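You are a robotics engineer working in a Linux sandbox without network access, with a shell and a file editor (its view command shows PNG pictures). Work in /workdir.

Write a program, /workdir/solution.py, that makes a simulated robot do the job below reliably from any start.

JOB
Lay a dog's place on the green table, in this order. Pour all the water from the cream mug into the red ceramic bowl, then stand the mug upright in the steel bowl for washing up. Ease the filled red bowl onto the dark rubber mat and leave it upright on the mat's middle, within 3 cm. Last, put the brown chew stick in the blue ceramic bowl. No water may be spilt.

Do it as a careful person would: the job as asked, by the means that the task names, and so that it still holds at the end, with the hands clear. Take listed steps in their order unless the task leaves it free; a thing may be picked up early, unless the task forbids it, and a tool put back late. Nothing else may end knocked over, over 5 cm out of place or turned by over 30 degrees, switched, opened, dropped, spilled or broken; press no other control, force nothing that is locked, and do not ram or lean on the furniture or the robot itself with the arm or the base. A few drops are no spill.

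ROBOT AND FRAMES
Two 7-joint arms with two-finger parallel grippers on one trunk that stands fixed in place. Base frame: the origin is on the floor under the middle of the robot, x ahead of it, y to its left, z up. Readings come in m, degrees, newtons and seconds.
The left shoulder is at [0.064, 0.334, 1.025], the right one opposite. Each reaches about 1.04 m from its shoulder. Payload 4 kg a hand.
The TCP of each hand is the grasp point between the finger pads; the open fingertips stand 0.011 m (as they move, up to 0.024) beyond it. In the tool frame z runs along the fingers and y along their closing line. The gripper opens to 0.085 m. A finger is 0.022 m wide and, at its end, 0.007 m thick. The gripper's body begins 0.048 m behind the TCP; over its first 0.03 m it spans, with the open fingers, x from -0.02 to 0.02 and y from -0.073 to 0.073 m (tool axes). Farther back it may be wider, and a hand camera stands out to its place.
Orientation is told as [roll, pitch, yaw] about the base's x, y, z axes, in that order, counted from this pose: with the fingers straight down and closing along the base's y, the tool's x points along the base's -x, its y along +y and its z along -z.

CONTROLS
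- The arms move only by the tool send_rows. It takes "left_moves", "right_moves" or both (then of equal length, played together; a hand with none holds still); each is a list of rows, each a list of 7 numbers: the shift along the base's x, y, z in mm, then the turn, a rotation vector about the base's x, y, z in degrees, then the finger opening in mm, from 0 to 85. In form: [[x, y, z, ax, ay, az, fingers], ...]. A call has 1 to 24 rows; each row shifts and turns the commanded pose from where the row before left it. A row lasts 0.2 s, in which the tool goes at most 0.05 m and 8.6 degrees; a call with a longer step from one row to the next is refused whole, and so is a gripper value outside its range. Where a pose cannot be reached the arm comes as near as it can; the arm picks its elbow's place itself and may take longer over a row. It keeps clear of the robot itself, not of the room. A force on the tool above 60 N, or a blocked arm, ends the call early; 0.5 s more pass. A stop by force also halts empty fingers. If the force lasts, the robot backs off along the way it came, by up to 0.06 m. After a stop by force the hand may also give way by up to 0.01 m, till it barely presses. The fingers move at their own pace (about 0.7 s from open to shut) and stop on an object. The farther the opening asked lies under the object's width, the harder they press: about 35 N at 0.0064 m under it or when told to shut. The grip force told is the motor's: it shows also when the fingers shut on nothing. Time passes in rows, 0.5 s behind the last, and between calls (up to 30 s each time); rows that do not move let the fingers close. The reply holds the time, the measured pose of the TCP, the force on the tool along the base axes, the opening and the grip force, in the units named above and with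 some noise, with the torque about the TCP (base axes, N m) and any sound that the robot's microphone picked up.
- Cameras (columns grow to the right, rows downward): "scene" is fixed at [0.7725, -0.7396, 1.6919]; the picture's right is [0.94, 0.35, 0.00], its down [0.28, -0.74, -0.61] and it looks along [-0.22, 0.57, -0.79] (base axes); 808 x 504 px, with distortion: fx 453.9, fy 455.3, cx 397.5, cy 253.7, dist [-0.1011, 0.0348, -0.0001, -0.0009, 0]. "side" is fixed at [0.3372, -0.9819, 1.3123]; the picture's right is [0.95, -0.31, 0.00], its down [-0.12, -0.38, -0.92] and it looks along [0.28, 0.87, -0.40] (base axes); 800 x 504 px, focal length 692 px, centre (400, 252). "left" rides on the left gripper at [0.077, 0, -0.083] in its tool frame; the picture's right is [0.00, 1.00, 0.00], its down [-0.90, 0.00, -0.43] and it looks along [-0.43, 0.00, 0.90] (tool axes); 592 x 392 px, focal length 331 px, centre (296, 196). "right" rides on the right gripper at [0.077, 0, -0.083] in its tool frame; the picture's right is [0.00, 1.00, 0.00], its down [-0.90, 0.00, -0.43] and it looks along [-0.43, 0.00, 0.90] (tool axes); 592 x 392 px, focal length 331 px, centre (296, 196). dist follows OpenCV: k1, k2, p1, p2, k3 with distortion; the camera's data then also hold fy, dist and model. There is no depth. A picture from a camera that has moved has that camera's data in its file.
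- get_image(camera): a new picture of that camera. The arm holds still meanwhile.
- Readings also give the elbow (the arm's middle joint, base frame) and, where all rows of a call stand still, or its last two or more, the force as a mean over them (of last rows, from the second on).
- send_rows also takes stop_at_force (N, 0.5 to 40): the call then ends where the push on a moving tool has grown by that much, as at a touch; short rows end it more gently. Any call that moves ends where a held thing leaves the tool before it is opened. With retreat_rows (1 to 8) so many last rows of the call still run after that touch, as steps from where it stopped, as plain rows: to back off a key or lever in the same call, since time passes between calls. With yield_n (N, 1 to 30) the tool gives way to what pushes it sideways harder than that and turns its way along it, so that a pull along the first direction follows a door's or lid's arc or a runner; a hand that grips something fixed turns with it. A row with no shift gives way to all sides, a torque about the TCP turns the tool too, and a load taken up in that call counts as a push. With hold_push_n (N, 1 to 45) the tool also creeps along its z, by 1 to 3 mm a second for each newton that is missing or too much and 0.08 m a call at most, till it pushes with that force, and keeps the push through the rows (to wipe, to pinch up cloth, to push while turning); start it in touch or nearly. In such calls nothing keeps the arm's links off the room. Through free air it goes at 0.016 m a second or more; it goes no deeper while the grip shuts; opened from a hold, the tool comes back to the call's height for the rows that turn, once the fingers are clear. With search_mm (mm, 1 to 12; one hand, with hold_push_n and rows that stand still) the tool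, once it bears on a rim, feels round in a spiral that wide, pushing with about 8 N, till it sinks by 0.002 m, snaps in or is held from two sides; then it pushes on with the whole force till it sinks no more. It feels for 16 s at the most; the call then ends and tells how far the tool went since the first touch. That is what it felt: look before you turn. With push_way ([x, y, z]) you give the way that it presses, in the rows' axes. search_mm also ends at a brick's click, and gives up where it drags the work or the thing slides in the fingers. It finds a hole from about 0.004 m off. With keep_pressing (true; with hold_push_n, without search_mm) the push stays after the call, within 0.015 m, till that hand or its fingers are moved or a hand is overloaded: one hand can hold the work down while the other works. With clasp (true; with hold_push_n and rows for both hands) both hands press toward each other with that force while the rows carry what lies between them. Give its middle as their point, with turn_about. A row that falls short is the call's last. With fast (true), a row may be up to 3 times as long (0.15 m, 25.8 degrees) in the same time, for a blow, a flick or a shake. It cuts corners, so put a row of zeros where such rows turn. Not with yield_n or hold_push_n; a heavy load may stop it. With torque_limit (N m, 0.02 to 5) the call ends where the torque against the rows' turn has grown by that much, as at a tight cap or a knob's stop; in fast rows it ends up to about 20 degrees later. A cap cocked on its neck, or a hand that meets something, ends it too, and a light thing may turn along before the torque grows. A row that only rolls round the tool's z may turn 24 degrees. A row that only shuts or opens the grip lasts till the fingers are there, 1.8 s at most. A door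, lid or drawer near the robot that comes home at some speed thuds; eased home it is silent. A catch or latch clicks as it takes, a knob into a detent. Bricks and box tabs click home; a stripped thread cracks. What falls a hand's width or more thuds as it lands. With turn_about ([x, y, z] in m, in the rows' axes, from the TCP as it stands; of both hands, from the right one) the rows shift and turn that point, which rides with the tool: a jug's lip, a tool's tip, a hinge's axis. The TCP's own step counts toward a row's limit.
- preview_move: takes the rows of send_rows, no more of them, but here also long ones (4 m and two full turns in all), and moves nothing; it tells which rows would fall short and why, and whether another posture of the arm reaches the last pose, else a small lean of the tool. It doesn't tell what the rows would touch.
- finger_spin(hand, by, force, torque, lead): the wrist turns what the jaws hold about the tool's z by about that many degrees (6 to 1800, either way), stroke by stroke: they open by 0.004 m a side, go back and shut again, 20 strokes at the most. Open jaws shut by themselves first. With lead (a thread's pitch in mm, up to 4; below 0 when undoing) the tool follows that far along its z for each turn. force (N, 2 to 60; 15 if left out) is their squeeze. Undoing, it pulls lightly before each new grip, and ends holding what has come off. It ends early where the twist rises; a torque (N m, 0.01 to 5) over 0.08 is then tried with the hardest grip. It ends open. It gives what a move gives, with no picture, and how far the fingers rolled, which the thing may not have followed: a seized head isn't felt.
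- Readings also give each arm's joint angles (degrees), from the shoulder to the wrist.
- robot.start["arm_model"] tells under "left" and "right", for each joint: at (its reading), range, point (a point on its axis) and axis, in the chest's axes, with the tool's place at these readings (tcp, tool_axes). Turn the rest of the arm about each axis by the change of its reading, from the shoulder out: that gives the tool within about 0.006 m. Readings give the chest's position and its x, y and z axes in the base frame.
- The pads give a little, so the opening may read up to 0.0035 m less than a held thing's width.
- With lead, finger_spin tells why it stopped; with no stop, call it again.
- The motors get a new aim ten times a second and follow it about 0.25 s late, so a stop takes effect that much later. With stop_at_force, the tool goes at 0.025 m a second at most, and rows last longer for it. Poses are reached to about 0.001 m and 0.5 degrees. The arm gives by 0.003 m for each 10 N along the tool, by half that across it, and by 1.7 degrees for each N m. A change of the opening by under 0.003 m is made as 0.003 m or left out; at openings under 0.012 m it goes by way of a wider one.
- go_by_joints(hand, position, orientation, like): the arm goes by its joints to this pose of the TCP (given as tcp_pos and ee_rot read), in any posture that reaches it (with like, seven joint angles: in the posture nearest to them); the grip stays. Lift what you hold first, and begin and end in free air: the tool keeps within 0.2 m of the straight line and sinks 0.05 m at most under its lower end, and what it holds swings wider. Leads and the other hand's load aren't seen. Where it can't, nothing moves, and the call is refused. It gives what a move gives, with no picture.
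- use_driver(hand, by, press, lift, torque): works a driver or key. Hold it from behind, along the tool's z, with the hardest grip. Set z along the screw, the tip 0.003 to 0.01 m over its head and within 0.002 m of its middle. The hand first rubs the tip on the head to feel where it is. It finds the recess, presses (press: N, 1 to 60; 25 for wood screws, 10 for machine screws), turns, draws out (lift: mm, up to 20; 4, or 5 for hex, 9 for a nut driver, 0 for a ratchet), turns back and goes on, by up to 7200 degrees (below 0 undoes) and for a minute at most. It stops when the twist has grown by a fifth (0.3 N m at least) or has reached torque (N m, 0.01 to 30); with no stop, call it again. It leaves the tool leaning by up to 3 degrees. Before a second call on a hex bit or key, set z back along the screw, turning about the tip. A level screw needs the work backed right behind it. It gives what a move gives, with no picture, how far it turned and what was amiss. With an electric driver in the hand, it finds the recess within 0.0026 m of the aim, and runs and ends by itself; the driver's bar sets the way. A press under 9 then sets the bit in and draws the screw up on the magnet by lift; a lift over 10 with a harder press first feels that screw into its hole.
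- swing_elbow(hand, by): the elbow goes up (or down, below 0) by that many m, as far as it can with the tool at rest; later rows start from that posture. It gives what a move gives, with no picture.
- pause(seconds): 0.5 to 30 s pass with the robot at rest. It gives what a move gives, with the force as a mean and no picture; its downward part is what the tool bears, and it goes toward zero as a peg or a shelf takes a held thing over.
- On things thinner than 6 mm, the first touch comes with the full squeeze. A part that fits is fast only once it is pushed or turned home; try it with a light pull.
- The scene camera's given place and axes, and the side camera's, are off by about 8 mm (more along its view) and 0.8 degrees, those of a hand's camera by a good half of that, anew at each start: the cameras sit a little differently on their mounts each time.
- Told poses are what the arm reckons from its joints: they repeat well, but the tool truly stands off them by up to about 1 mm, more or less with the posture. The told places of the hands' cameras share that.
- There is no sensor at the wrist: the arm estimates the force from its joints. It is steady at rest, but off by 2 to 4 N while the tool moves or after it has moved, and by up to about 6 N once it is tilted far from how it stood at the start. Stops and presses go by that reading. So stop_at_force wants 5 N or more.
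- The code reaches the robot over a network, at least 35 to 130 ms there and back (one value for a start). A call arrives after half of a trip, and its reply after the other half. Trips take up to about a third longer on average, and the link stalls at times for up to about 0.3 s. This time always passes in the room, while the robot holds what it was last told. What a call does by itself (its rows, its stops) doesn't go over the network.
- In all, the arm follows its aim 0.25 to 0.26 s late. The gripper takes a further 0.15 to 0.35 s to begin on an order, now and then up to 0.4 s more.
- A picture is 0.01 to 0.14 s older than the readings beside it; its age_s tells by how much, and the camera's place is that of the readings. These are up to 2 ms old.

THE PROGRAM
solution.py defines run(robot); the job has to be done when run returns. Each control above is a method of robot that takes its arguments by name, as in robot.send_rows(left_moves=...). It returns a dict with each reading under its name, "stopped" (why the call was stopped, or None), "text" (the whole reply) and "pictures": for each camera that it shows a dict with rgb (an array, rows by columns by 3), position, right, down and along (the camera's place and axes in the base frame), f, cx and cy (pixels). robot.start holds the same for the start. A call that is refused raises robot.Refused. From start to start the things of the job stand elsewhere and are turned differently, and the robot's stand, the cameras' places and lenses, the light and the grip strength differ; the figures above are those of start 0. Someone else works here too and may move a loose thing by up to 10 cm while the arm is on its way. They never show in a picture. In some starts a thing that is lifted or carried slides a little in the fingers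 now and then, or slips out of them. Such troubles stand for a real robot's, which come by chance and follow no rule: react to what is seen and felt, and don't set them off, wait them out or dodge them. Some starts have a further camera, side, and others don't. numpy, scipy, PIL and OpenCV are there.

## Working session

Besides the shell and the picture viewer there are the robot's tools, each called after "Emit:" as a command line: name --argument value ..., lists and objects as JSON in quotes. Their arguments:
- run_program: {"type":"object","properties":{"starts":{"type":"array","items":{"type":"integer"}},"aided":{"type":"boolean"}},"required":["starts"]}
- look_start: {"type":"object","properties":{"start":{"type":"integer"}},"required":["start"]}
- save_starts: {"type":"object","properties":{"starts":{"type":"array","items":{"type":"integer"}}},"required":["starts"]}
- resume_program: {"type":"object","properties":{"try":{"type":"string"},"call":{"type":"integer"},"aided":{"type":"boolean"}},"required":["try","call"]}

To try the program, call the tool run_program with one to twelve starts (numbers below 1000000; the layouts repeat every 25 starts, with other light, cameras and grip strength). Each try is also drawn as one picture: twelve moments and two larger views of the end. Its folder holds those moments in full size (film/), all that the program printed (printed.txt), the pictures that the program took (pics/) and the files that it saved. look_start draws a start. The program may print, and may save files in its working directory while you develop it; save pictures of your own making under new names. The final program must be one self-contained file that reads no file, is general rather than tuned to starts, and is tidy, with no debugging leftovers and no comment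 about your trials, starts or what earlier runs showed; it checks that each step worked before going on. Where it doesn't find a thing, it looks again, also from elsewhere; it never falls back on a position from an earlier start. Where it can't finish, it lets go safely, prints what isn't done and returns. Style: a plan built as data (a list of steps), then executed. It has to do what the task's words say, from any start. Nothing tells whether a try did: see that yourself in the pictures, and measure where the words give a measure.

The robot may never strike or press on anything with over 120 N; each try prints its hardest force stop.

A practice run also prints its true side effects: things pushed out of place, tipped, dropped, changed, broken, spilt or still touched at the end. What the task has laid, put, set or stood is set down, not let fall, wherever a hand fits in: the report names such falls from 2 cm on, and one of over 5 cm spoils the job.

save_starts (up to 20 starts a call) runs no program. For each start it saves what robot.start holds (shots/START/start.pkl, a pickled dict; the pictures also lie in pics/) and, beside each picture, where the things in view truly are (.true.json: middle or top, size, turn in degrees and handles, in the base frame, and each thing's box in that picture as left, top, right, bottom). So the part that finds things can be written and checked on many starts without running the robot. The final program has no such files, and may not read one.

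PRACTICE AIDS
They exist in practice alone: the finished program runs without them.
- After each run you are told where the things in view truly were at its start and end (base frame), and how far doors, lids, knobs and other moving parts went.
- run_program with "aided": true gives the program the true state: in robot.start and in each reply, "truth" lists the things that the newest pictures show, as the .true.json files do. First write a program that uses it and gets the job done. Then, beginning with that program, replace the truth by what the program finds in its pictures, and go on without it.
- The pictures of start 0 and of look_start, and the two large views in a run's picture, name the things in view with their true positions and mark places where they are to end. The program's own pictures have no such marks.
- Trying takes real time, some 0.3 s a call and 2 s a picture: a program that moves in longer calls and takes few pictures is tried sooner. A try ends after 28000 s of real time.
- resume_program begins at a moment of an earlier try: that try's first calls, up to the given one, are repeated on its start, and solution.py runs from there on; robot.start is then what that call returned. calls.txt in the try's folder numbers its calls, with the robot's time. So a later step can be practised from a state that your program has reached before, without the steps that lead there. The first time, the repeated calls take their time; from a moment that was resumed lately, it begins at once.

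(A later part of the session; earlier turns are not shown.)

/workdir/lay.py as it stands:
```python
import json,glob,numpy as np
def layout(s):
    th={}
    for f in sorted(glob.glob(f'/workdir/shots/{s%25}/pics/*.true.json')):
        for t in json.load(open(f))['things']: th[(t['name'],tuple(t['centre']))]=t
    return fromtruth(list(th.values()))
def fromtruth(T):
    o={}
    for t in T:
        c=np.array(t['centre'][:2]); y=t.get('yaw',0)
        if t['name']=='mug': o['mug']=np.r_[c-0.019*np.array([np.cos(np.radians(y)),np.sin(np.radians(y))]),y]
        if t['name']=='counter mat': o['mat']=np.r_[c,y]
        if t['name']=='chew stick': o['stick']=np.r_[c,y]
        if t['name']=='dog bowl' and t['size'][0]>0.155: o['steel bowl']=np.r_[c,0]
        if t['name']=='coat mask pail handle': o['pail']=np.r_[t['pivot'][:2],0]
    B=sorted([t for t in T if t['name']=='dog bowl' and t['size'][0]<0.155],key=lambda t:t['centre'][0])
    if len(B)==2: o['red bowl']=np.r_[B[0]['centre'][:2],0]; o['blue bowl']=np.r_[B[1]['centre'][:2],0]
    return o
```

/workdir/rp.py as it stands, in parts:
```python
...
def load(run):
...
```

```bash
cd /workdir && head -c 29000 dev/p3_job.py
```

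```text
# ---------------------------------------------------------------- the robot

class Rig:
    """The robot's controls, in terms of poses."""
    ROW_TIME = 0.2

    def __init__(self, robot):
        self.robot, self.state = robot, dict(robot.start)
        self.arms = {hand: Arm(robot.start, hand) for hand in HANDS}
        self.asked = dict.fromkeys(HANDS, OPEN)

    def call(self, control, **arguments):
        try:
            reply = getattr(self.robot, control)(**arguments)
        except self.robot.Refused as refusal:
            raise Setback(f"{control} was refused: {refusal}") from refusal
        self.state.update(reply)
        return reply

    def pose(self, hand):
        pose = shift(*self.state[f"{hand}_tcp_pos"])
        pose[:3, :3] = Rotation.from_euler("xyz", self.state[f"{hand}_ee_rot"], degrees=True).as_matrix()
        return pose @ turn("y", 180)

    def joints(self, hand):
        return np.radians(self.state[f"{hand}_joint angles"])

    def width(self, hand):
        return self.state[f"{hand}_opening"]

    def balls(self, hand):
        """Balls round the arm and its hand, as they stand."""
        _, points, _ = self.arms[hand].frames(self.joints(hand)[None])
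        balls = hand_balls(self.width(hand))
        links = np.r_[link_points(points)[0], [[*points[0, 0, :2], z] for z in (0.8, 0.9)]]
        return np.r_[np.c_[carry_points(self.pose(hand), balls[:, :3]), balls[:, 3]], at_height(links, 0.06)]

    def send(self, hand, rows, touch=None):
        arguments = {f"{hand}_moves": at_height(rows, self.asked[hand] * 1000).tolist()}
        if touch:
            arguments["stop_at_force"] = touch
        return self.call("send_rows", **arguments)["stopped"]

    def move(self, hand, poses, speed=0.2, turn_speed=35.0, touch=None):
        """Go through the poses, starting and stopping softly. With touch (N), tell whether a touch ended it."""
        path = Path([self.pose(hand), *poses])
        durations = path.durations(speed * self.ROW_TIME, turn_speed * self.ROW_TIME)
        calls = int(np.ceil(durations.sum() / 21))
        share = durations.sum() / calls
        count = int(np.ceil(share)) + 3
        pace = np.minimum(4, np.minimum(np.arange(1, count + 1), np.arange(count, 0, -1)))
        for call in range(calls):
            goals = path.at((call + np.cumsum(pace) / pace.sum()) * share, durations)
            rows = Path([self.pose(hand), *goals])
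            stopped = self.send(hand, np.c_[rows.shifts * 1000, np.degrees(rows.turns)], touch)
            if stopped and touch:
                return True
            if stopped:
                raise Setback(stopped)
            if differ(self.pose(hand), goals[-1], 0.008, 3.0):
                raise Setback(f"the {hand} hand fell short of its goal")
        return False

    def grip(self, hand, opening):
        if opening != self.asked[hand]:
            self.asked[hand] = opening
            self.send(hand, np.zeros((1, 6)))

    def repose(self, hand, pose, joints):
        """Go by the joints to a pose in free air, in the given posture."""
        if np.abs(joints - self.joints(hand)).max() < 0.05:
            return
        angles = Rotation.from_matrix((pose @ turn("y", 180))[:3, :3]).as_euler("xyz", degrees=True)
        reply = self.call("go_by_joints", hand=hand, position=pose[:3, 3].tolist(), orientation=angles.tolist(),
                          like=np.degrees(joints).tolist())
        if reply["stopped"]:
            raise Setback(reply["stopped"])


# ---------------------------------------------------------------- handling things

@dataclass(frozen=True)
class Handling:
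    """How a thing is taken and carried."""
    opening: float      # of the fingers on their way to the thing
    grip: float         # the opening asked for in the grip
    widths: tuple       # the least and the most that the opening reads in a good grip
    slack: tuple        # the slide and the pivot in the fingers that call for a new grip
    speed: float
    turn_speed: float
    balls: np.ndarray


HANDLING = {
    "mug": Handling(OPEN, 0.0, (0.072, 0.083), (0.012, 18.0), 0.09, 22.0,
                    at_height(np.r_[ring(0.034, 0.005, 12), ring(0.034, 0.089, 12)], 0.005)),
    "red bowl": Handling(0.030, 0.0, (0.002, 0.012), (0.009, 12.0), 0.05, 12.0,
                         at_height(np.r_[ring(0.070, 0.040, 24), ring(0.047, 0.005, 16)], 0.005)),
    # The stick is brittle, so the fingers do not shut on it with their full force.
    "stick": Handling(0.032, 0.011, (0.0125, 0.024), (0.020, 25.0), 0.12, 30.0,
                      np.array([(x, 0, 0.008, 0.008) for x in np.linspace(-0.052, 0.052, 7)])),
}
STANDOFF = 0.10         # from a grasp back along the fingers
JUST_CLEAR = 0.012      # height of a thing that is carried low
OVER_BOWLS = 0.063      # height of a thing that is carried over the bowls
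GUARD_FORCE, TOUCH_FORCE = 8.0, 6.0
LEG_TIME = 3.0          # seconds of carrying between two looks at the load


@dataclass
class Hold:
    """A thing in a hand, with the tool's pose in the thing's frame: as it was taken, and now."""
    name: str
    hand: str
    first_grasp: np.ndarray
    grasp: np.ndarray


def other(hand):
    return HANDS[1 - HANDS.index(hand)]


def choose(courses, purpose):
    if not courses:
        raise Setback(f"no way was found to {purpose}")
    return best(courses, 1)[0]


def level(pose, height):
    """The upright pose over the same spot, at a height above the table."""
    return standing(pose[:2, 3], height, yaw_of(pose))


class Job:
    """What is known of the robot and the table, and the motions that all steps share."""

    def __init__(self, robot):
        self.rig, self.eyes = Rig(robot), Eyes(robot.start)
        self.hold = None
        self.surveyed = self.poured = False
        self.set_down = set()
        self.eyes.see_table([self.view(camera, picture) for camera, picture in robot.start["pictures"].items()])

    # Looking

    def view(self, camera, picture):
        view = self.eyes.view(camera, picture)
        for hand in HANDS:
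            view.hide(self.rig.balls(hand))
        return view

    def look(self, camera):
        return self.view(camera, self.rig.call("get_image", camera=camera)["pictures"][camera])

    def watch(self, name, planned, view):
        """Tell whether the view, or else a fixed camera, shows a thing; it must be near its planned pose."""
        for camera in (None, *self.eyes.fixed_cameras):
            view = self.look(camera) if camera else view
            if self.hold:
                view.clear = view.without(carry_points(self.held_pose(), SHAPES[self.hold.name].hull(0.004)))
            if self.eyes.follow(name, view):
                if differ(planned, self.eyes.pose(name), 0.010, 10.0):
                    raise Moved(f"the {name} has been moved")
                return True
        return False

    def survey(self, lookouts):
        """Look down on the table from each hand's lookouts; return the names of the things that were not found."""
        views = [self.look(camera) for camera in self.eyes.fixed_cameras]
        for hand, spots in lookouts.items():
            for ahead, aside, yaw in spots:
                self.go_to(hand, standing(self.eyes.table.mean(axis=0) + [ahead, aside], 0.39, yaw) @ leaning(25))
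                views.append(self.look(hand))
            self.park(hand)
        return self.eyes.survey(views)

    # Rehearsing

    def room(self, hand, ignored=None):
        tubes = []
        for name in sorted(set(self.eyes.places) - {ignored, "mat", self.hold and self.hold.name}):
            pose = self.eyes.pose(name)
            if name == "stick":
                parts = [(x, -1.0, 0.011) for x in np.linspace(-0.052, 0.052, 7)]
            elif name == "mug":
                parts = [(0.0, -1.0, MUG.radius), (HANDLE_REACH - 0.012, -1.0, 0.014)]
            else:
                parts = [(0.0, VESSELS[name].radius - 0.018, VESSELS[name].radius)]
            tubes += [(*(pose @ [x, 0, 0, 1])[:2], inner, outer, pose[2, 3] + SHAPES[name].height)
                      for x, inner, outer in parts]
        mast = [(0.0, 0.0, z, 0.06) for z in np.arange(0.8, 1.8, 0.1)]
        return Room(self.eyes.table, self.eyes.clutter, tubes, np.r_[mast, self.rig.balls(other(hand))])

    def here(self, hand):
        grasp = self.hold.grasp if self.hold else np.eye(4)
        return [Course(self.rig.arms[hand], self.rig.joints(hand), self.rig.pose(hand), grasp)]

    def ways_up(self, course):
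        """Ways from a low pose to the free air, away from the wall, where the arm may change its posture."""
        x, _, z = course.pose[:3, 3]
        back = min(0.0, self.eyes.table[1, 0] - 0.30 - x)
        for height, outward in product((1.09, 1.16), (0.0, 0.08)):
            away = course.pose[:2, 3] - course.arm.shoulder[:2]
            aside = outward * away / np.linalg.norm(away) if back == 0 else (back, 0.0)
            rise = max(height - z, 0.0)
            poses = [raised(course.pose, min(rise, 0.06)), shift(*aside, rise) @ course.pose]
            yield poses, outward / 4, {"way up": poses}

    def ways_to_take(self, hand, name, grasps):
        """Rehearse coming down to each (grasp, cost) of a thing, in each posture that reaches it."""
        arm, thing = self.rig.arms[hand], self.eyes.pose(name)
        grasps = [(grasp, cost) for grasp, cost in grasps if distance((thing @ grasp @ WRIST)[:3], arm.shoulder) < 0.73]
        grasps = sorted(grasps, key=lambda option: option[1])[:60]
        entries = [thing @ grasp @ shift(z=-STANDOFF) for grasp, _ in grasps]
        courses = [Course(arm, joints, entry, grasp, cost=cost, choices={"entry": (entry, joints)})
                   for (grasp, cost), entry, postures in zip(grasps, entries, arm.postures(entries) if entries else [])
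                   for joints in postures]
        entered = {}
        for course in sorted(extend(courses, self.room(hand), hand_balls(OPEN), self.ways_up), key=lambda c: c.ease - c.cost):
            entry, joints = course["entry"]
            entered[joints.tobytes()] = replace(course, pose=entry, joints=joints,
                                                choices={**course.choices, "posture": course.joints})
        return extend(list(entered.values()), self.room(hand, name), hand_balls(HANDLING[name].opening),
                      lambda course: [([thing @ course.grasp], 0.0, {})])

    def carry(self, courses, name, options):
        """Rehearse each (poses of the thing, cost, choices) of options(course) with the thing in the hand."""
        def tool_options(course):
            return [([pose @ course.grasp for pose in poses], cost, choices) for poses, cost, choices in options(course)]

        handling = HANDLING[name]
        return courses and extend(courses, self.room(courses[0].arm.hand, name), hand_balls(np.mean(handling.widths)),
                                  tool_options, handling.balls)

    def leave(self, courses, name, lift):
        """Rehearse lowering the thing until it rests `lift` above the table, and drawing back from it."""
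        def options(course):
            goal = level(course.thing, lift) @ course.grasp
            return [([goal, goal @ shift(z=-STANDOFF)], 0.0, {})]

        return courses and extend(best(courses, 60), self.room(courses[0].arm.hand, name),
                                  hand_balls(HANDLING[name].opening), options)

    # Moving the empty hands

    def go_to(self, hand, pose):
        joints = np.radians([[0, 15, 0, 80, 0, 70, 0]])
        for _ in range(30):
            joints, _ = self.rig.arms[hand].step(joints, pose[None])
        self.rig.repose(hand, pose, joints[0])

    def park(self, hand):
        """Rise into the free air and wait at the hand's own side."""
        x, _, z = self.rig.pose(hand)[:3, 3]
        if z < 1.08 or x > self.eyes.table[1, 0] - 0.28:
            here = self.here(hand)
            ways = best(extend(here, self.room(hand), hand_balls(self.rig.width(hand)), self.ways_up), 1)
            self.rig.move(hand, ways[0]["way up"] if ways else next(self.ways_up(here[0]))[0], 0.15)
        self.go_to(hand, shift(0.30, 1.55 * self.rig.arms[hand].shoulder[1], 1.22) @ leaning(10))
        self.rig.grip(hand, OPEN)

    def clear_hands(self):
        """Put down what is held and take both hands out of the way."""
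        if self.hold:
            self.put_down()
        for hand in sorted(HANDS, key=lambda hand: self.rig.pose(hand)[2, 3]):
            self.park(hand)

    # Taking, carrying and setting down

    def take(self, name, grasps, onward):
        """Take a thing, unless it is held, with the hand, grasp and posture that suit onward(courses) best."""
        if self.hold:
            return
        courses = [course for hand in HANDS for course in onward(best(self.ways_to_take(hand, name, grasps), 40))]
        course = choose(courses, f"take the {name} to where it belongs")
        rig, hand, handling, planned = self.rig, course.arm.hand, HANDLING[name], self.eyes.pose(name)
        self.set_down.discard(name)
        rig.repose(hand, course["way up"][-1], course["posture"])
        rig.move(hand, [course["way up"][0], course["entry"][0]])
        try:
            rig.grip(hand, handling.opening)
            self.watch(name, planned, self.look(hand))
            for standoff in (0.065, 0.04, 0.02, 0.0):
                if rig.move(hand, [self.eyes.pose(name) @ course.grasp @ shift(z=-standoff)], 0.04, touch=GUARD_FORCE):
                    raise Setback(f"the hand touched something on its way to the {name}")
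                if not self.watch(name, planned, self.look(hand)) and not self.eyes.lift(name, planned[:2, 3]):
                    raise Setback(f"no camera shows the {name} before the hand")
            rig.grip(hand, handling.grip)
            if not handling.widths[0] < rig.width(hand) < handling.widths[1]:
                rig.grip(hand, handling.opening)
                raise Setback(f"the fingers missed the {name}")
        except Setback:
            rig.move(hand, [course["entry"][0]], 0.06)
            raise
        grasp = np.linalg.inv(self.eyes.pose(name)) @ rig.pose(hand)
        self.hold = Hold(name, hand, grasp, grasp)
        self.eyes.forget(name)
        self.bring([raised(self.held_pose(), JUST_CLEAR)], speed=0.015)

    def held_pose(self):
        return self.rig.pose(self.hold.hand) @ np.linalg.inv(self.hold.grasp)

    def still_held(self):
        return self.rig.width(self.hold.hand) > HANDLING[self.hold.name].widths[0]

    def look_at_load(self):
        """See that the thing is still in the fingers, and how it lies in them."""
        hold = self.hold
        if not self.still_held():
            raise Setback(f"the {hold.name} has slipped out of the fingers")
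        view = self.look(hold.hand)
        clear = view.clear
        if hold.name == "mug":
            view.clear = view.without(carry_points(self.eyes.pose("steel bowl"), SHAPES["steel bowl"].hull(0.004)))
        fits = (fit_grasp(view, SHAPES[hold.name], self.rig.pose(hold.hand), hold.grasp, reach) for reach in (0.005, 0.018))
        grasp = next((fit for fit in fits if fit is not None), hold.grasp)
        if differ(grasp, hold.grasp, 0.003, 3.0):
            hold.grasp = grasp
        view.clear = clear
        return view

    def bring(self, poses, target=None, speed=None, turn_speed=None):
        """Carry the held thing through the poses, with a look at it after each leg.

        On the way to a target, the grip has to stay good and the target in its place; tell whether it was last seen.
        """
        hold, handling = self.hold, HANDLING[self.hold.name]
        pace = speed or handling.speed, turn_speed or handling.turn_speed
        planned = target and self.eyes.pose(target)
        path = Path([self.held_pose(), *poses])
        durations = path.durations(*pace)
        seen = False
        for times in np.linspace(0, durations.sum(), 16 * int(np.ceil(durations.sum() / LEG_TIME)) + 1)[1:].reshape(-1, 16):
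            self.rig.move(hold.hand, path.at(times, durations) @ hold.grasp, *pace)
            view = self.look_at_load()
            if target and differ(hold.first_grasp, hold.grasp, *handling.slack):
                raise Setback(f"the {hold.name} is sliding out of the fingers")
            seen = target and self.watch(target, planned, view)
        return seen

    def travel(self, route, target=None):
        """Carry the held thing from stop to stop; tell at which of them the target was seen."""
        return [self.bring([stop], target) for index, stop in enumerate(route, 1)
                if index == len(route) or differ(self.held_pose(), stop, 0.004, 4.0)]

    def lower(self, lift):
        """Lower the held thing until it bears on something; tell whether it then rests `lift` above the table."""
        hold, goal = self.hold, level(self.held_pose(), lift)
        stops = [(raised(goal, 0.010), 0.025)] * bool(self.held_pose()[2, 3] > goal[2, 3] + 0.015)
        for pose, speed in (*stops, (raised(goal, -0.004), 0.008)):
            if self.rig.move(hold.hand, [pose @ hold.grasp], speed, 10.0, TOUCH_FORCE):
                break
        if not self.still_held():
            raise Setback(f"the {hold.name} has slipped out of the fingers")
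        return self.held_pose()[2, 3] < goal[2, 3] + 0.015

    def let_go(self):
        """Open the fingers and draw back along them."""
        hold, pose = self.hold, self.held_pose()
        self.eyes.places[hold.name] = np.r_[pose[:2, 3], yaw_of(pose)]
        self.hold, self.surveyed = None, False
        self.rig.grip(hold.hand, HANDLING[hold.name].opening)
        self.rig.move(hold.hand, [self.rig.pose(hold.hand) @ shift(z=-STANDOFF)], 0.06)

    def set_home(self):
        """Set the held thing down on the support that it is over."""
        name = self.hold.name
        if not self.lower(HOMES[name].lift):
            raise Setback(f"the {name} met something on its way down")
        self.set_down.add(name)
        self.let_go()

    def put_down(self):
        """Set the held thing down on a free spot nearby, from where it can be taken anew."""
        hold, start = self.hold, self.held_pose()
        if self.still_held():
            reach = np.linalg.norm(SHAPES[hold.name].top, axis=1).max()
            spots = grid(start[:2, 3] - 0.24, start[:2, 3] + 0.25, 0.03).reshape(-1, 2)
            gaps = self.room(hold.hand).free_floor(spots) - reach

            def options(_):
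                for (spot, gap), height in product(zip(spots[gaps > 0.01], gaps[gaps > 0.01]), (JUST_CLEAR, OVER_BOWLS)):
                    route = [level(start, height), standing(spot, height, yaw_of(start))]
                    cost = 3 * distance(spot, start[:2, 3]) + 8 * max(0.05 - gap, 0) + 3 * abs(TABLE_Z + height - start[2, 3])
                    yield route, cost, {"route": route}

            courses = best(self.leave(self.carry(self.here(hold.hand), hold.name, options), hold.name, 0.0), 1)
            self.travel(courses[0]["route"] if courses else [])
            self.lower(0.0)
        self.let_go()


# ---------------------------------------------------------------- the steps

# Rounds of lookouts (ahead, aside, yaw), counted from the table's middle. Differing yaws show how a camera is mounted.
LOOKOUTS = ({"right": ((-0.04, -0.22, -25), (-0.04, -0.16, 45)), "left": ((-0.04, 0.05, 25), (-0.04, -0.08, -45))},
            {"right": ((-0.14, -0.02, 0), (0.0, -0.32, 0)), "left": ((-0.12, -0.20, -20), (0.0, 0.0, 0))},
            {"right": ((-0.16, -0.36, -30), (-0.05, 0.0, 60)), "left": ((-0.05, 0.25, 0), (-0.16, 0.10, -60))})


def survey_table(job):
    job.clear_hands()
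    for lookouts in LOOKOUTS:
        if not (missing := job.survey(lookouts)):
            job.surveyed = True
            return
    raise Impossible("nowhere to be seen: " + ", ".join(missing))


def miss_from_home(job, name, points=((0.0, 0.0, 0.0),)):
    """How far points of a thing that has been set down lie from the middle of its support."""
    support = HOMES[name].support
    if name not in job.set_down or not {name, support} <= job.eyes.places.keys():
        return np.inf
    return max(distance(point[:2], job.eyes.places[support][:2]) for point in carry_points(job.eyes.pose(name), points))


# The mug

LAST_TILT = 112
POUR_STAGES = (30, 45, 60, 72, 84, 98, LAST_TILT)


def mug_grasps():
    """Round the mug's body from aslant above, with the handle ahead of the hand or under it."""
    return [(turn("z", side + off) @ shift(z=0.073) @ leaning(45), abs(off) / 500)
            for side, off in product((0, 180), range(-42, 43, 12))]


def pour_poses(bowl, lip, yaw, swing, tilts):
    """Poses of the mug as it tips over its lip, which stays near the bowl's middle.

    lip is counted from the handle. The mug may swing round as it tips, so that the wrist mainly rolls.
    """
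    poses = []
    for tilt in tilts:
        way = yaw + lip + swing * tilt
        height = OVER_BOWLS + max(MUG.height * np.cos(np.radians(tilt)), 0.014)
        poses.append(standing(bowl[:2] - 0.016 * heading(way), height, way) @ turn("y", tilt)
                     @ shift(-MUG.radius, 0, -MUG.height) @ turn("z", -lip))
    return poses


def ways_to_pour(job, courses):
    bowl, tilts = job.eyes.places["red bowl"], np.linspace(0, LAST_TILT, 11)

    def options(course):
        start, facing = course.thing, bearing(course.grasp[:2, 2])
        for side, turned, swing in product((-1, 1), range(-140, 141, 20), (0.0, 0.7)):
            pour = (facing + 50 * side, yaw_of(start) + turned, swing * side)
            if abs(wrap(pour[0])) > 55:
                yield [level(start, OVER_BOWLS), *pour_poses(bowl, *pour, tilts)], abs(turned) / 700, {"pour": pour}

    def back(course):
        return [(pour_poses(bowl, *course["pour"], tilts[::-1]), 0.0, {})]

    return job.carry(best(job.carry(courses, "mug", options), 40), "mug", back)


def ways_to_steel_bowl(job, courses):
    """The mug stops short of the bowl, which it then hides, and stands a little off its middle to make room for the handle."""
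    def options(course):
        start = course.thing
        for turned in range(-150, 151, 15):
            yaw = yaw_of(start) + turned
            over = standing(job.eyes.places["steel bowl"][:2] - 0.005 * heading(yaw), OVER_BOWLS, yaw)
            short = shift(*(-0.07 * heading(bearing((over @ course.grasp)[:2, 2])))) @ over
            route = [level(start, OVER_BOWLS), short, over]
            yield route, abs(turned) / 900, {"route": route}

    return job.leave(job.carry(courses, "mug", options), "mug", HOMES["mug"].lift)


def pour_water(job):
    def onward(courses):
        return ways_to_steel_bowl(job, ways_to_pour(job, courses))

    def poses(first, last):
        return pour_poses(bowl, *pour, np.linspace(first, last, 2 + int(abs(last - first) / 5)))

    job.take("mug", mug_grasps(), onward)
    courses = ways_to_pour(job, job.here(job.hold.hand))
    pour = choose(ways_to_steel_bowl(job, courses) or courses, "pour with this grasp")["pour"]
    bowl = job.eyes.places["red bowl"].copy()
    seen = job.travel([level(job.held_pose(), OVER_BOWLS), poses(0, 0)[0]], "red bowl")[-1]
    try:
        if not (job.bring(poses(0, POUR_STAGES[0]), "red bowl", turn_speed=18.0) or seen):
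            raise Setback("no camera shows the red bowl under the mug")
        for first, last in zip(POUR_STAGES, POUR_STAGES[1:]):
            job.bring(poses(first, last), "red bowl", turn_speed=10.0)
        job.rig.call("pause", seconds=2.5)
    finally:
        if job.still_held():
            job.bring(poses(tilt_of(job.held_pose()), 0), speed=0.15, turn_speed=30.0)
    job.poured = not mug_shows_water(job.look_at_load(), job.held_pose())


def stand_mug(job):
    job.take("mug", mug_grasps(), lambda courses: ways_to_steel_bowl(job, courses))
    course = choose(ways_to_steel_bowl(job, job.here(job.hold.hand)), "reach the steel bowl with this grasp")
    if not any(job.travel(course["route"], "steel bowl")[-2:]):
        raise Setback("no camera shows the steel bowl before the mug")
    job.set_home()


# The red bowl

def bowl_grasps():
    """A pinch of the rim, leaning like the bowl's wall."""
    return [(turn("z", way) @ shift(-0.0725, 0, 0.046) @ leaning(16.5) @ turn("z", side), 0.0)
            for way, side in product(range(0, 360, 20), (-90, 90))]


def ways_to_mat(job, courses):
    """The bowl goes just clear of the table, round what is in its way, and over it only if it has to."""
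    mat = job.eyes.places["mat"][:2]

    def options(course):
        start, yaw = course.thing[:2, 3], yaw_of(course.thing)
        across = heading(bearing(mat - start) + 90)
        for bend, height, turned in product((0, -0.05, 0.05, -0.1, 0.1), (JUST_CLEAR, OVER_BOWLS), (0, -30, 30)):
            route = [standing(start, height, yaw), standing((start + mat) / 2 + bend * across, height, yaw + turned / 2),
                     standing(mat, height, yaw + turned)]
            yield route, 2 * abs(bend) + 12 * (height - JUST_CLEAR) + abs(turned) / 400, {"route": route}

    return job.leave(job.carry(courses, "red bowl", options), "red bowl", HOMES["red bowl"].lift)


def ease_bowl(job):
    job.take("red bowl", bowl_grasps(), lambda courses: ways_to_mat(job, courses))
    course = choose(ways_to_mat(job, job.here(job.hold.hand)), "reach the mat with this grasp")
    if not any(job.travel(course["route"], "mat")[-2:]):
        raise Setback("no camera shows the mat under the red bowl")
    job.set_home()


# The stick

STICK_ENDS = [(side * STICK_SIZE[0] / 2, 0.0, 0.0) for side in (-1, 1)]


def stick_grasps():
    """Across the stick, with the finger tips just above the table; a lean along the stick is preferred to a roll."""
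    tips = np.array([(x, side * (width / 2 + 0.005), reach) for x, side in product((-0.009, 0.009), (-1, 1))
                     for width, reach in ((HANDLING["stick"].opening, 0.022), (STICK_SIZE[1], 0.0235))])
    grasps = []
    for way, along, lean, roll in product((0, 180), (0, -0.02), (0, 15, 30, 42, 54), range(-32, 33, 8)):
        grasp = turn("z", way) @ shift(along, 0, STICK_SIZE[2] / 2) @ turn("x", roll) @ leaning(lean)
        back = (0.002 - carry_points(grasp, tips)[:, 2].min()) / -grasp[2, 2]
        grasps.append((grasp @ shift(z=-back), abs(roll) / 40 + lean / 400 + abs(along) * 3))
    return grasps


def ways_to_blue_bowl(job, courses):
    def options(course):
        for turned in range(-120, 121, 15):
            route = [level(course.thing, OVER_BOWLS),
                     standing(job.eyes.places["blue bowl"], OVER_BOWLS, yaw_of(course.thing) + turned)]
            yield route, abs(turned) / 900, {"route": route}

    return job.leave(job.carry(courses, "stick", options), "stick", HOMES["stick"].lift)


def put_stick(job):
    job.take("stick", stick_grasps(), lambda courses: ways_to_blue_bowl(job, courses))
    course = choose(ways_to_blue_bowl(job, job.here(job.hold.hand)), "reach the blue bowl with this grasp")
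    if not job.travel(course["route"], "blue bowl")[-1]:
        raise Setback("no camera shows the blue bowl under the stick")
    job.set_home()


# ---------------------------------------------------------------- the plan

@dataclass(frozen=True)
class Step:
    """An action, the check that it has worked, and how often it may be tried."""
    name: str
    action: Callable[[Job], None]
    done: Callable[[Job], bool]
    tries: int = 7


PLAN = [
    Step("look over the table with the hands clear", survey_table, lambda job: job.surveyed, tries=35),
    Step("pour the water into the red bowl", pour_water, lambda job: job.poured),
    Step("stand the mug in the steel bowl", stand_mug, lambda job: miss_from_home(job, "mug") < 0.022),
    Step("ease the red bowl onto the mat", ease_bowl, lambda job: miss_from_home(job, "red bowl") < 0.018),
    Step("put the stick in the blue bowl", put_stick, lambda job: miss_from_home(job, "stick", STICK_ENDS) < BOWL.radius),
]


def execute(plan, job):
    """Keep doing the first step whose check fails. Letting go of a thing, or a setback, calls for a new look."""
    tries = Counter()
    while step := next((step for step in plan if not step.done(job)), None):
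        tries[step] += 1
        if tries[step] > step.tries:
            raise Impossible(f"tried {step.tries} times to {step.name}")
        print(step.name)
        try:
            step.action(job)
        except Setback as setback:
            print(f"  setback: {setback}")
            if not (job.hold and isinstance(setback, Moved)):
                job.surveyed = False


def let_go_safely(job):
    for _ in range(3):
        try:
            return job.clear_hands()
        except Setback as setback:
            print(f"  setback: {setback}")


def run(robot):
    job = Job(robot)
    try:
        execute(PLAN, job)
        print("the dog's place is l
```

```bash
cd /workdir && tail -n 15 dev/p3_job.py && cat dev/devwrap.py && ./build.sh && cat rp.py ev.py tr.py im.py && ls runs
```

```text
        try:
            return job.clear_hands()
        except Setback as setback:
            print(f"  setback: {setback}")


def run(robot):
    job = Job(robot)
    try:
        execute(PLAN, job)
        print("the dog's place is laid")
    except Impossible as reason:
        let_go_safely(job)
        print(f"giving up: {reason}")
        print("not done: " + "; ".join(step.name for step in PLAN[1:] if not step.done(job)))


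# ==== development wrapper: logs every call ====
_real_run = run
def run(robot):
    import pickle, time, traceback, builtins, resource, os
    out = open('log.pkl', 'wb'); n = [0]
    def put(entry): pickle.dump(entry, out); out.flush(); n[0] += 1
    def strip(rep):
        r = dict(rep)
        r['pictures'] = {c: {**{k: v for k, v in p.items() if k != 'rgb'}, 'png': cv2.imencode('.png', p['rgb'])[1]} for c, p in rep.get('pictures', {}).items()}
        return r
    class Proxy:
        Refused = robot.Refused
        start = {k: v for k, v in robot.start.items() if k != 'truth'}
        def __getattr__(s, name):
            def f(**kw):
                try: rep = getattr(robot, name)(**kw)
                except robot.Refused as e:
                    put((name, kw, {'refused': str(e)})); raise
                put((name, kw, strip(rep)))
                if rep.get('stopped') and 'as much as was asked' not in rep['stopped']: print('  stop: %s' % rep['stopped'][:150])
                for k, v in rep.items():
                    if 'sound' in k or 'hear' in k: print('  %s: %s' % (k, v))
                return {k: v for k, v in rep.items() if k != 'truth'}
            return f
    put(('start', {}, strip(robot.start)))
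    def pr(*a):
        t = ' '.join(map(str, a))
        builtins.print('[%d]' % (n[0] - 1), t if t.startswith(('  ', 'giv', 'not')) else t[:5], end='\n' if t.startswith(('  ', 'giv', 'not')) else ' ', flush=True)
    globals()['print'] = pr
    _lal = Job.look_at_load
    def lal(job):
        g = job.hold.grasp; v = _lal(job)
        if job.hold.grasp is not g:
            p = Path([g, job.hold.grasp]); pr('  slide %s %.1f mm %.1f deg' % (job.hold.name, np.linalg.norm(p.shifts) * 1000, np.degrees(np.linalg.norm(p.turns))))
        return v
    Job.look_at_load = lal
    if 'dev_hooks' in globals(): dev_hooks()
    t0 = time.time()
    try: _real_run(Proxy())
    except Exception: builtins.print(traceback.format_exc()[-1500:])
    finally:
        builtins.print('real %.0f s, cpu %.0f s, %d MB' % (time.time() - t0, time.process_time(), resource.getrusage(0).ru_maxrss // 1024))
"""offline replay helpers"""
import pickle,glob,cv2,numpy as np,importlib.util,sys
from lay import fromtruth
def load(run):
    run=str(run)
    if '_' in run and 'start' not in run: a,b=run.split('_'); run=f'{int(a):03d}_start{b}'
    d=glob.glob(f'/workdir/runs/{int(run):03d}_*')[0] if run.isdigit() else '/workdir/runs/'+run
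    f=open(d+'/log.pkl','rb'); L=[]
    while True:
        try: e=pickle.load(f)
        except Exception: return L
        if isinstance(e,list): return e
        L.append(e)
def un(rep):
    r={k:v for k,v in rep.items() if k!='truth'}
    r['pictures']={c:{**{k:v for k,v in p.items() if k!='png'},'rgb':cv2.imdecode(p['png'],1)} for c,p in rep.get('pictures',{}).items()}
    return r
def mod(path='/workdir/clean.py'):
    spec=importlib.util.spec_from_file_location('m',path); m=importlib.util.module_from_spec(spec); sys.modules['m']=m; spec.loader.exec_module(m); return m
class End(BaseException): pass
class Fake:
    class Refused(Exception): pass
    def __init__(s,log,stop=None,hook=None): s.log=log; s.i=0; s.start=un(log[0][2]); s.stop=stop or len(log)-1; s.hook=hook
    def __getattr__(s,name):
        def f(**kw):
            if s.hook: s.hook(s.i)
            if s.i>=s.stop: raise End('end of log')
            s.i+=1; n,k,r=s.log[s.i]
            if n!=name or k.get('camera')!=kw.get('camera'): raise End(f'mismatch at {s.i}: {n} {k.get("camera")} vs {name} {kw.get("camera")}')
            if 'refused' in r: raise s.Refused(r['refused'])
            return un(r)
        return f
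def things(rep):
    t=rep.get('truth'); 
    if t is None: return []
    return t
from rp import *
import traceback
run=int(sys.argv[1]); L=load(run)
m=mod(sys.argv[2] if len(sys.argv)>2 else '/workdir/clean.py')
F=Fake(L)
truth={}
def upd():
    for n,k,r in L[:F.i+1]:
        if r.get('pictures') and r.get('truth'): truth.update(fromtruth(r['truth']))
oc=m.Eyes.calibrate
def cal(self):
    oc(self); upd()
    print(F.i, ' '.join('%s %s'%(n[:5],np.round((p[:2]-truth[n][:2])*1000,1).tolist()+([round(m.wrap(p[2]-truth[n][2],360 if n=='mug' else 180))] if 'bowl' not in n else [])) for n,p in self.places.items() if n in truth))
m.Eyes.calibrate=cal
try: m.run(F)
except End as e: print(e)
except Exception: traceback.print_exc(limit=-1)
from rp import *
import os
# usage: tr.py dir first last [thing]
L=load(sys.argv[1]); a,b=int(sys.argv[2]),int(sys.argv[3]); nm=sys.argv[4] if len(sys.argv)>4 else None
hand=None
for i in range(a,min(b+1,len(L))):
    n,k,r=L[i]
    if 'refused' in r: print(i,n,'REFUSED',r['refused'][:150]); continue
    if n=='get_image':
        T=[t for t in r.get('truth',[]) if nm and nm in t['name']]
        print(i,'img',k['camera'],[(t['centre'],t.get('yaw'),t.get('tilt'),t.get('foot_top_z')) for t in T]); continue
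    hand='left' if 'left_moves' in k else 'right' if 'right_moves' in k else k.get('hand',hand) or 'right'
    rows=k.get(hand+'_moves')
    print(i,n[:4],hand[0],len(rows) if rows else '', 'ask %.0f'%rows[-1][6] if rows else '', 't%.0f'%r['t'],r[hand+'_tcp_pos'],r[hand+'_ee_rot'],'F',r[hand+'_wrist_force'],'w',r[hand+'_opening'],'g',r[hand+'_gripper_force'],(r['stopped'] or '')[:30],*[v for kk,v in r.items() if 'sound' in kk])
# usage: im.py cols scale run:call ...
from rp import *
from mont import mont
ims=[]; cache={}
for a in sys.argv[3:]:
    run,cs=a.split(':'); L=cache.setdefault(run,None) or load(run); cache[run]=L
    for c in cs.split(','):
        if '-' in c: lo,hi=map(int,c.split('-')); idx=[i for i in range(lo,min(hi+1,len(L))) if L[i][2].get('pictures')]
        else: idx=[int(c)]
        for i in idx:
            for cam,p in un(L[i][2])['pictures'].items():
                im=p['rgb'].copy()
                if im.shape[1]>600: im=cv2.resize(im,(592,int(im.shape[0]*592/im.shape[1])),interpolation=cv2.INTER_AREA)
                cv2.putText(im,f'{run}:{i} {cam}',(5,18),0,0.6,(255,255,0),2); ims.append(im)
mont(ims,int(sys.argv[1]),'/workdir/v/a.png',float(sys.argv[2]))
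002_start0
003_start0
004_start0
005_start1
006_start1
006_start2
007_start1
008_start1
009_start1
010_start1
011_start1
012_start0
012_start3
012_start4
012_start5
012_start6
012_start7
012_start8
012_start9
```

Emit:
run_program --starts '[5,6]' --aided true

```text
start 5: the program ran to its end; ended at 155 s after 169 calls; force stops 0; side effects: none; picture: runs/013_start5/film.png
truly, at the start (base frame, m): mug middle [0.432, -0.045, 0.847], turned -115.0 degrees; dog bowl middle [0.62, 0.034, 0.822], turned 180.0 degrees; dog bowl middle [0.73, 0.284, 0.824], turned 180.0 degrees; counter mat middle [0.51, 0.264, 0.801], turned -90.0 degrees; chew stick middle [0.788, -0.035, 0.807], turned 54.0 degrees; dog bowl middle [0.8, 0.114, 0.822], turned 180.0 degrees; coat mask pail handle middle [0.579, 0.459, 0.937], turned to 42.3 degrees (shut -100.0, open 100.0); coat mask pail middle [0.565, 0.494, 0.856], turned -158.0 degrees; folding grooming table middle [0.648, 0.284, 0.4], turned 180.0 degrees
truly, at the end (base frame, m): mug middle [0.736, 0.278, 0.851], turned -30.0 degrees; dog bowl middle [0.62, 0.034, 0.822], turned 180.0 degrees; dog bowl middle [0.73, 0.284, 0.824], turned 180.0 degrees; counter mat middle [0.51, 0.264, 0.801], turned -90.0 degrees; chew stick middle [0.788, -0.035, 0.807], turned 54.0 degrees; dog bowl middle [0.8, 0.114, 0.822], turned 180.0 degrees; coat mask pail handle middle [0.579, 0.459, 0.937], turned to 42.3 degrees (shut -100.0, open 100.0); bath front flap middle [0.328, -0.591, 0.801], turned to -0.0 degrees (shut 0.0, open 88.0)
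truly, parts that move: coat mask pail handle turns from -100 (shut) to 100 (open) degrees: 42.3 at the start, 42.3 to 42.3 on the way, 42.3 at the end; bath front flap turns from 0 (shut) to 88 (open) degrees: -0 at the start, -0 to -0 on the way, -0 at the end; coat balm pail handle turns from -100 (shut) to 100 (open) degrees: 100 at the start, 100 to 100 on the way, 100 at the end
ere; nothing moved
[94] look  [97]   setback: go_by_joints was refused: it found no way there; nothing moved
[97] look  [100]   setback: go_by_joints was refused: it found no way there; nothing moved
[100] look  [103]   setback: go_by_joints was refused: it found no way there; nothing moved
[103] look  [106]   setback: go_by_joints was refused: it found no way there; nothing moved
[106] look  [109]   setback: go_by_joints was refused: it found no way there; nothing moved
[109] look  [112]   setback: go_by_joints was refused: it found no way there; nothing moved
[112] look  [115]   setback: go_by_joints was refused: it found no way there; nothing moved
[115] look  [118]   setback: go_by_joints was refused: it found no way there; nothing moved
[118] look  [121]   setback: go_by_joints was refused: it found no way there; nothing moved
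[121] look  [124]   setback: go_by_joints was refused: it found no way there; nothing moved
[124] look  [127]   setback: go_by_joints was refused: it found no way there; nothing moved
[127] look  [130]   setback: go_by_joints was refused: it found no way there; nothing moved
[130] look  [133]   setback: go_by_joints was refused: it found no way there; nothing moved
[133] look  [136]   setback: go_by_joints was refused: it found no way there; nothing moved
[136] look  [139]   setback: go_by_joints was refused: it found no way there; nothing moved
[139] look  [142]   setback: go_by_joints was refused: it found no way there; nothing moved
[142] look  [145]   setback: go_by_joints was refused: it found no way there; nothing moved
[145] look  [148]   setback: go_by_joints was refused: it found no way there; nothing moved
[148] look  [151]   setback: go_by_joints was refused: it found no way there; nothing moved
[151] look  [154]   setback: go_by_joints was refused: it found no way there; nothing moved
[154] look  [157]   setback: go_by_joints was refused: it found no way there; nothing moved
[157] look  [160]   setback: go_by_joints was refused: it found no way there; nothing moved
[160] look  [163]   setback: go_by_joints was refused: it found no way there; nothing moved
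[163] look  [166]   setback: go_by_joints was refused: it found no way there; nothing moved
[166] look  [169]   setback: go_by_joints was refused: it found no way there; nothing moved
[169] giving up: tried 35 times to look over the table with the hands clear
[169] not done: ease the red bowl onto the mat; put the stick in the blue bowl
real 369 s, cpu 20 s, 279 MB

start 6: the program ran to its end; ended at 322 s after 154 calls; force stops 0; side effects: none; picture: runs/013_start6/film.png
truly, at the start (base frame, m): mug middle [0.5, -0.267, 0.847], turned 150.0 degrees; dog bowl middle [0.67, -0.176, 0.822], turned 180.0 degrees; dog bowl middle [0.78, 0.074, 0.824], turned 180.0 degrees; counter mat middle [0.56, 0.054, 0.801], turned -90.0 degrees; chew stick middle [0.9, -0.276, 0.807], turned -140.0 degrees; dog bowl middle [0.888, -0.134, 0.822], turned 96.0 degrees; coat mask pail handle middle [0.629, 0.249, 0.937], turned to 42.3 degrees (shut -100.0, open 100.0); coat mask pail middle [0.615, 0.284, 0.856], turned -158.0 degrees
truly, at the end (base frame, m): mug middle [0.773, 0.08, 0.851], turned 152.0 degrees; dog bowl middle [0.556, 0.058, 0.824], turned -175.0 degrees; dog bowl middle [0.78, 0.074, 0.824], turned 180.0 degrees; counter mat middle [0.56, 0.054, 0.801], turned -90.0 degrees; chew stick middle [0.889, -0.133, 0.824], turned -140.0 degrees; dog bowl middle [0.889, -0.133, 0.822], turned 96.0 degrees; bath front flap middle [0.378, -0.541, 0.801], turned to -0.0 degrees (shut 0.0, open 88.0)
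truly, parts that move: coat mask pail handle turns from -100 (shut) to 100 (open) degrees: 42.3 at the start, 42.3 to 42.3 on the way, 42.3 at the end; bath front flap turns from 0 (shut) to 88 (open) degrees: -0 at the start, -0 to -0 on the way, -0 at the end; coat balm pail handle turns from -100 (shut) to 100 (open) degrees: 100 at the start, 100 to 100 on the way, 100 at the end
[0] look  [14] pour  [44]   slide mug 3.7 mm 0.7 deg
[52]   slide mug 3.0 mm 0.9 deg
[53] stand [62] look  [76] ease  [91]   slide red bowl 4.2 mm 1.5 deg
[101] look  [116] put t [139] look  [154] the d real 593 s, cpu 25 s, 293 MB
```

```bash
cd /workdir && head -c 1500 runs/013_start5/printed.txt; python3 tr.py 13_5 50 75; python3 - <<'E'
from rp import *
L=load('13_5')
for i in range(55,75):
    if L[i][0]=='go_by_joints': print(i,L[i][1], L[i][2].get('refused'))
r=L[63][2]
print({k:v for k,v in r.items() if 'joint' in k or 'pos' in k or 'rot' in k})
E
```

```text
[0] look  [14] pour  [41]   slide mug 3.5 mm 0.8 deg
[43]   slide mug 3.2 mm 0.4 deg
[51]   slide mug 4.6 mm 0.2 deg
[54] stand [65] look  [70]   setback: go_by_joints was refused: it found no way there; nothing moved
[70] look  [73]   setback: go_by_joints was refused: it found no way there; nothing moved
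[73] look  [76]   setback: go_by_joints was refused: it found no way there; nothing moved
[76] look  [79]   setback: go_by_joints was refused: it found no way there; nothing moved
[79] look  [82]   setback: go_by_joints was refused: it found no way there; nothing moved
[82] look  [85]   setback: go_by_joints was refused: it found no way there; nothing moved
[85] look  [88]   setback: go_by_joints was refused: it found no way there; nothing moved
[88] look  [91]   setback: go_by_joints was refused: it found no way there; nothing moved
[91] look  [94]   setback: go_by_joints was refused: it found no way there; nothing moved
[94] look  [97]   setback: go_by_joints was refused: it found no way there; nothing moved
[97] look  [100]   setback: go_by_joints was refused: it found no way there; nothing moved
[100] look  [103]   setback: go_by_joints was refused: it found no way there; nothing moved
[103] look  [106]   setback: go_by_joints was refused: it found no way there; nothing moved
[106] look  [109]   setback: go_by_joints was refused: it found no way there; nothing moved
[109] look  [112]   setback: go_by_joints was refused: it found no way there; nothing moved
[112] look  [50 send l 15 ask 0 t104 [0.5687, 0.0265, 0.9362] [40.2, -0.1, 157.1] F [-0.8, -0.6, -4.0] w 0.0787 g 38.2 
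51 img left []
52 send l 15 ask 0 t108 [0.5728, 0.0613, 0.9347] [0.3, 43.9, 101.1] F [-0.7, -1.1, -3.8] w 0.0787 g 38.3 
53 img left []
54 img left []
55 send l 12 ask 0 t111 [0.6144, 0.1764, 0.9342] [0.3, 43.8, 138.6] F [2.5, -4.4, -3.6] w 0.0787 g 38.3 
56 img left []
57 send l 12 ask 0 t115 [0.6579, 0.2917, 0.9346] [0.2, 43.8, 176.2] F [2.2, -2.0, -4.5] w 0.0783 g 36.2 
58 img left []
59 send l 7 ask 0 t117 [0.7268, 0.2877, 0.9344] [0.2, 43.8, 176.2] F [3.5, -2.9, -4.1] w 0.0779 g 35.5 
60 img left []
61 img scene []
62 send l 13 ask 0 t121 [0.7269, 0.2874, 0.8867] [0.7, 43.4, 176.5] F [1.8, -2.0, -3.2] w 0.0775 g 34.3 
63 send l 13 ask 0 t123 [0.7266, 0.2873, 0.8867] [0.7, 43.8, 176.3] F [1.1, -1.8, -3.5] w 0.0775 g 33.4 stopped in row 6 (left hand): 
64 send l 1 ask 85 t124 [0.7267, 0.2873, 0.8869] [0.7, 43.8, 176.4] F [1.4, -2.1, -2.1] w 0.0851 g 0.0 
65 send l 12 ask 85 t127 [0.6576, 0.2932, 0.9586] [0.5, 43.5, 176.2] F [2.1, -3.3, -1.9] w 0.0851 g 0.0 
66 send l 8 ask 85 t130 [0.6427, 0.2926, 1.0897] [0.5, 43.5, 176.2] F [2.2, -1.4, -1.6] w 0.0851 g 0.0 
67 go_b l   t139 [0.2996, 0.5196, 1.2198] [-0.1, 9.9, 180.0] F [1.4, -0.1, -1.7] w 0.0851 g 0.1 
68 img scene []
69 img side []
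70 go_by_joints REFUSED it found no way there; nothing moved
71 img scene []
72 img side []
73 go_by_joints REFUSED it found no way there; nothing moved
74 img scene []
75 img side []
67 {'hand': 'left', 'position': [0.3, 0.5192139780000001, 1.22], 'orientation': [1.2722218725854067e-14, 10.000000000000002, 180.0], 'like': [-23.16058782095979, -6.149733712776486, 19.10489411796394, 80.86797781001721, -4.73263053985252, 97.48390748622612, 41.3494896548345]} None
70 {'hand': 'right', 'position': [0.6075000000000004, 0.05750000000000102, 1.19], 'orientation': [1.2722218725854067e-14, 24.999999999999996, 155.00000000000003], 'like': [46.239024340949, 49.56650805474978, -2.1041635771815534, 10.507979119153205, 26.410119348436787, 108.55694008766498, -60.56269546858819]} it found no way there; nothing moved
73 {'hand': 'right', 'position': [0.6075000000000004, 0.05750000000000102, 1.19], 'orientation': [1.2722218725854067e-14, 24.999999999999996, 155.00000000000003], 'like': [46.239024340949, 49.56650805474978, -2.1041635771815534, 10.507979119153205, 26.410119348436787, 108.55694008766498, -60.56269546858819]} it found no way there; nothing moved
{'left_tcp_pos': [0.7266, 0.2873, 0.8867], 'left_ee_rot': [0.7, 43.8, 176.3], 'left_joint angles': [12.0, 38.2, 13.1, 104.2, -126.3, 9.9, 122.6], 'right_tcp_pos': [0.3, -0.5184, 1.2201], 'right_ee_rot': [0.0, 10.0, -179.7], 'right_joint angles': [-22.3, -6.2, 19.7, 80.9, -4.6, 97.5, 41.3], "left joints allow a turn about the tool's z of": [150.0, -350.0], 'chest position': [-0.0, 0.0, 1.0249]}
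```

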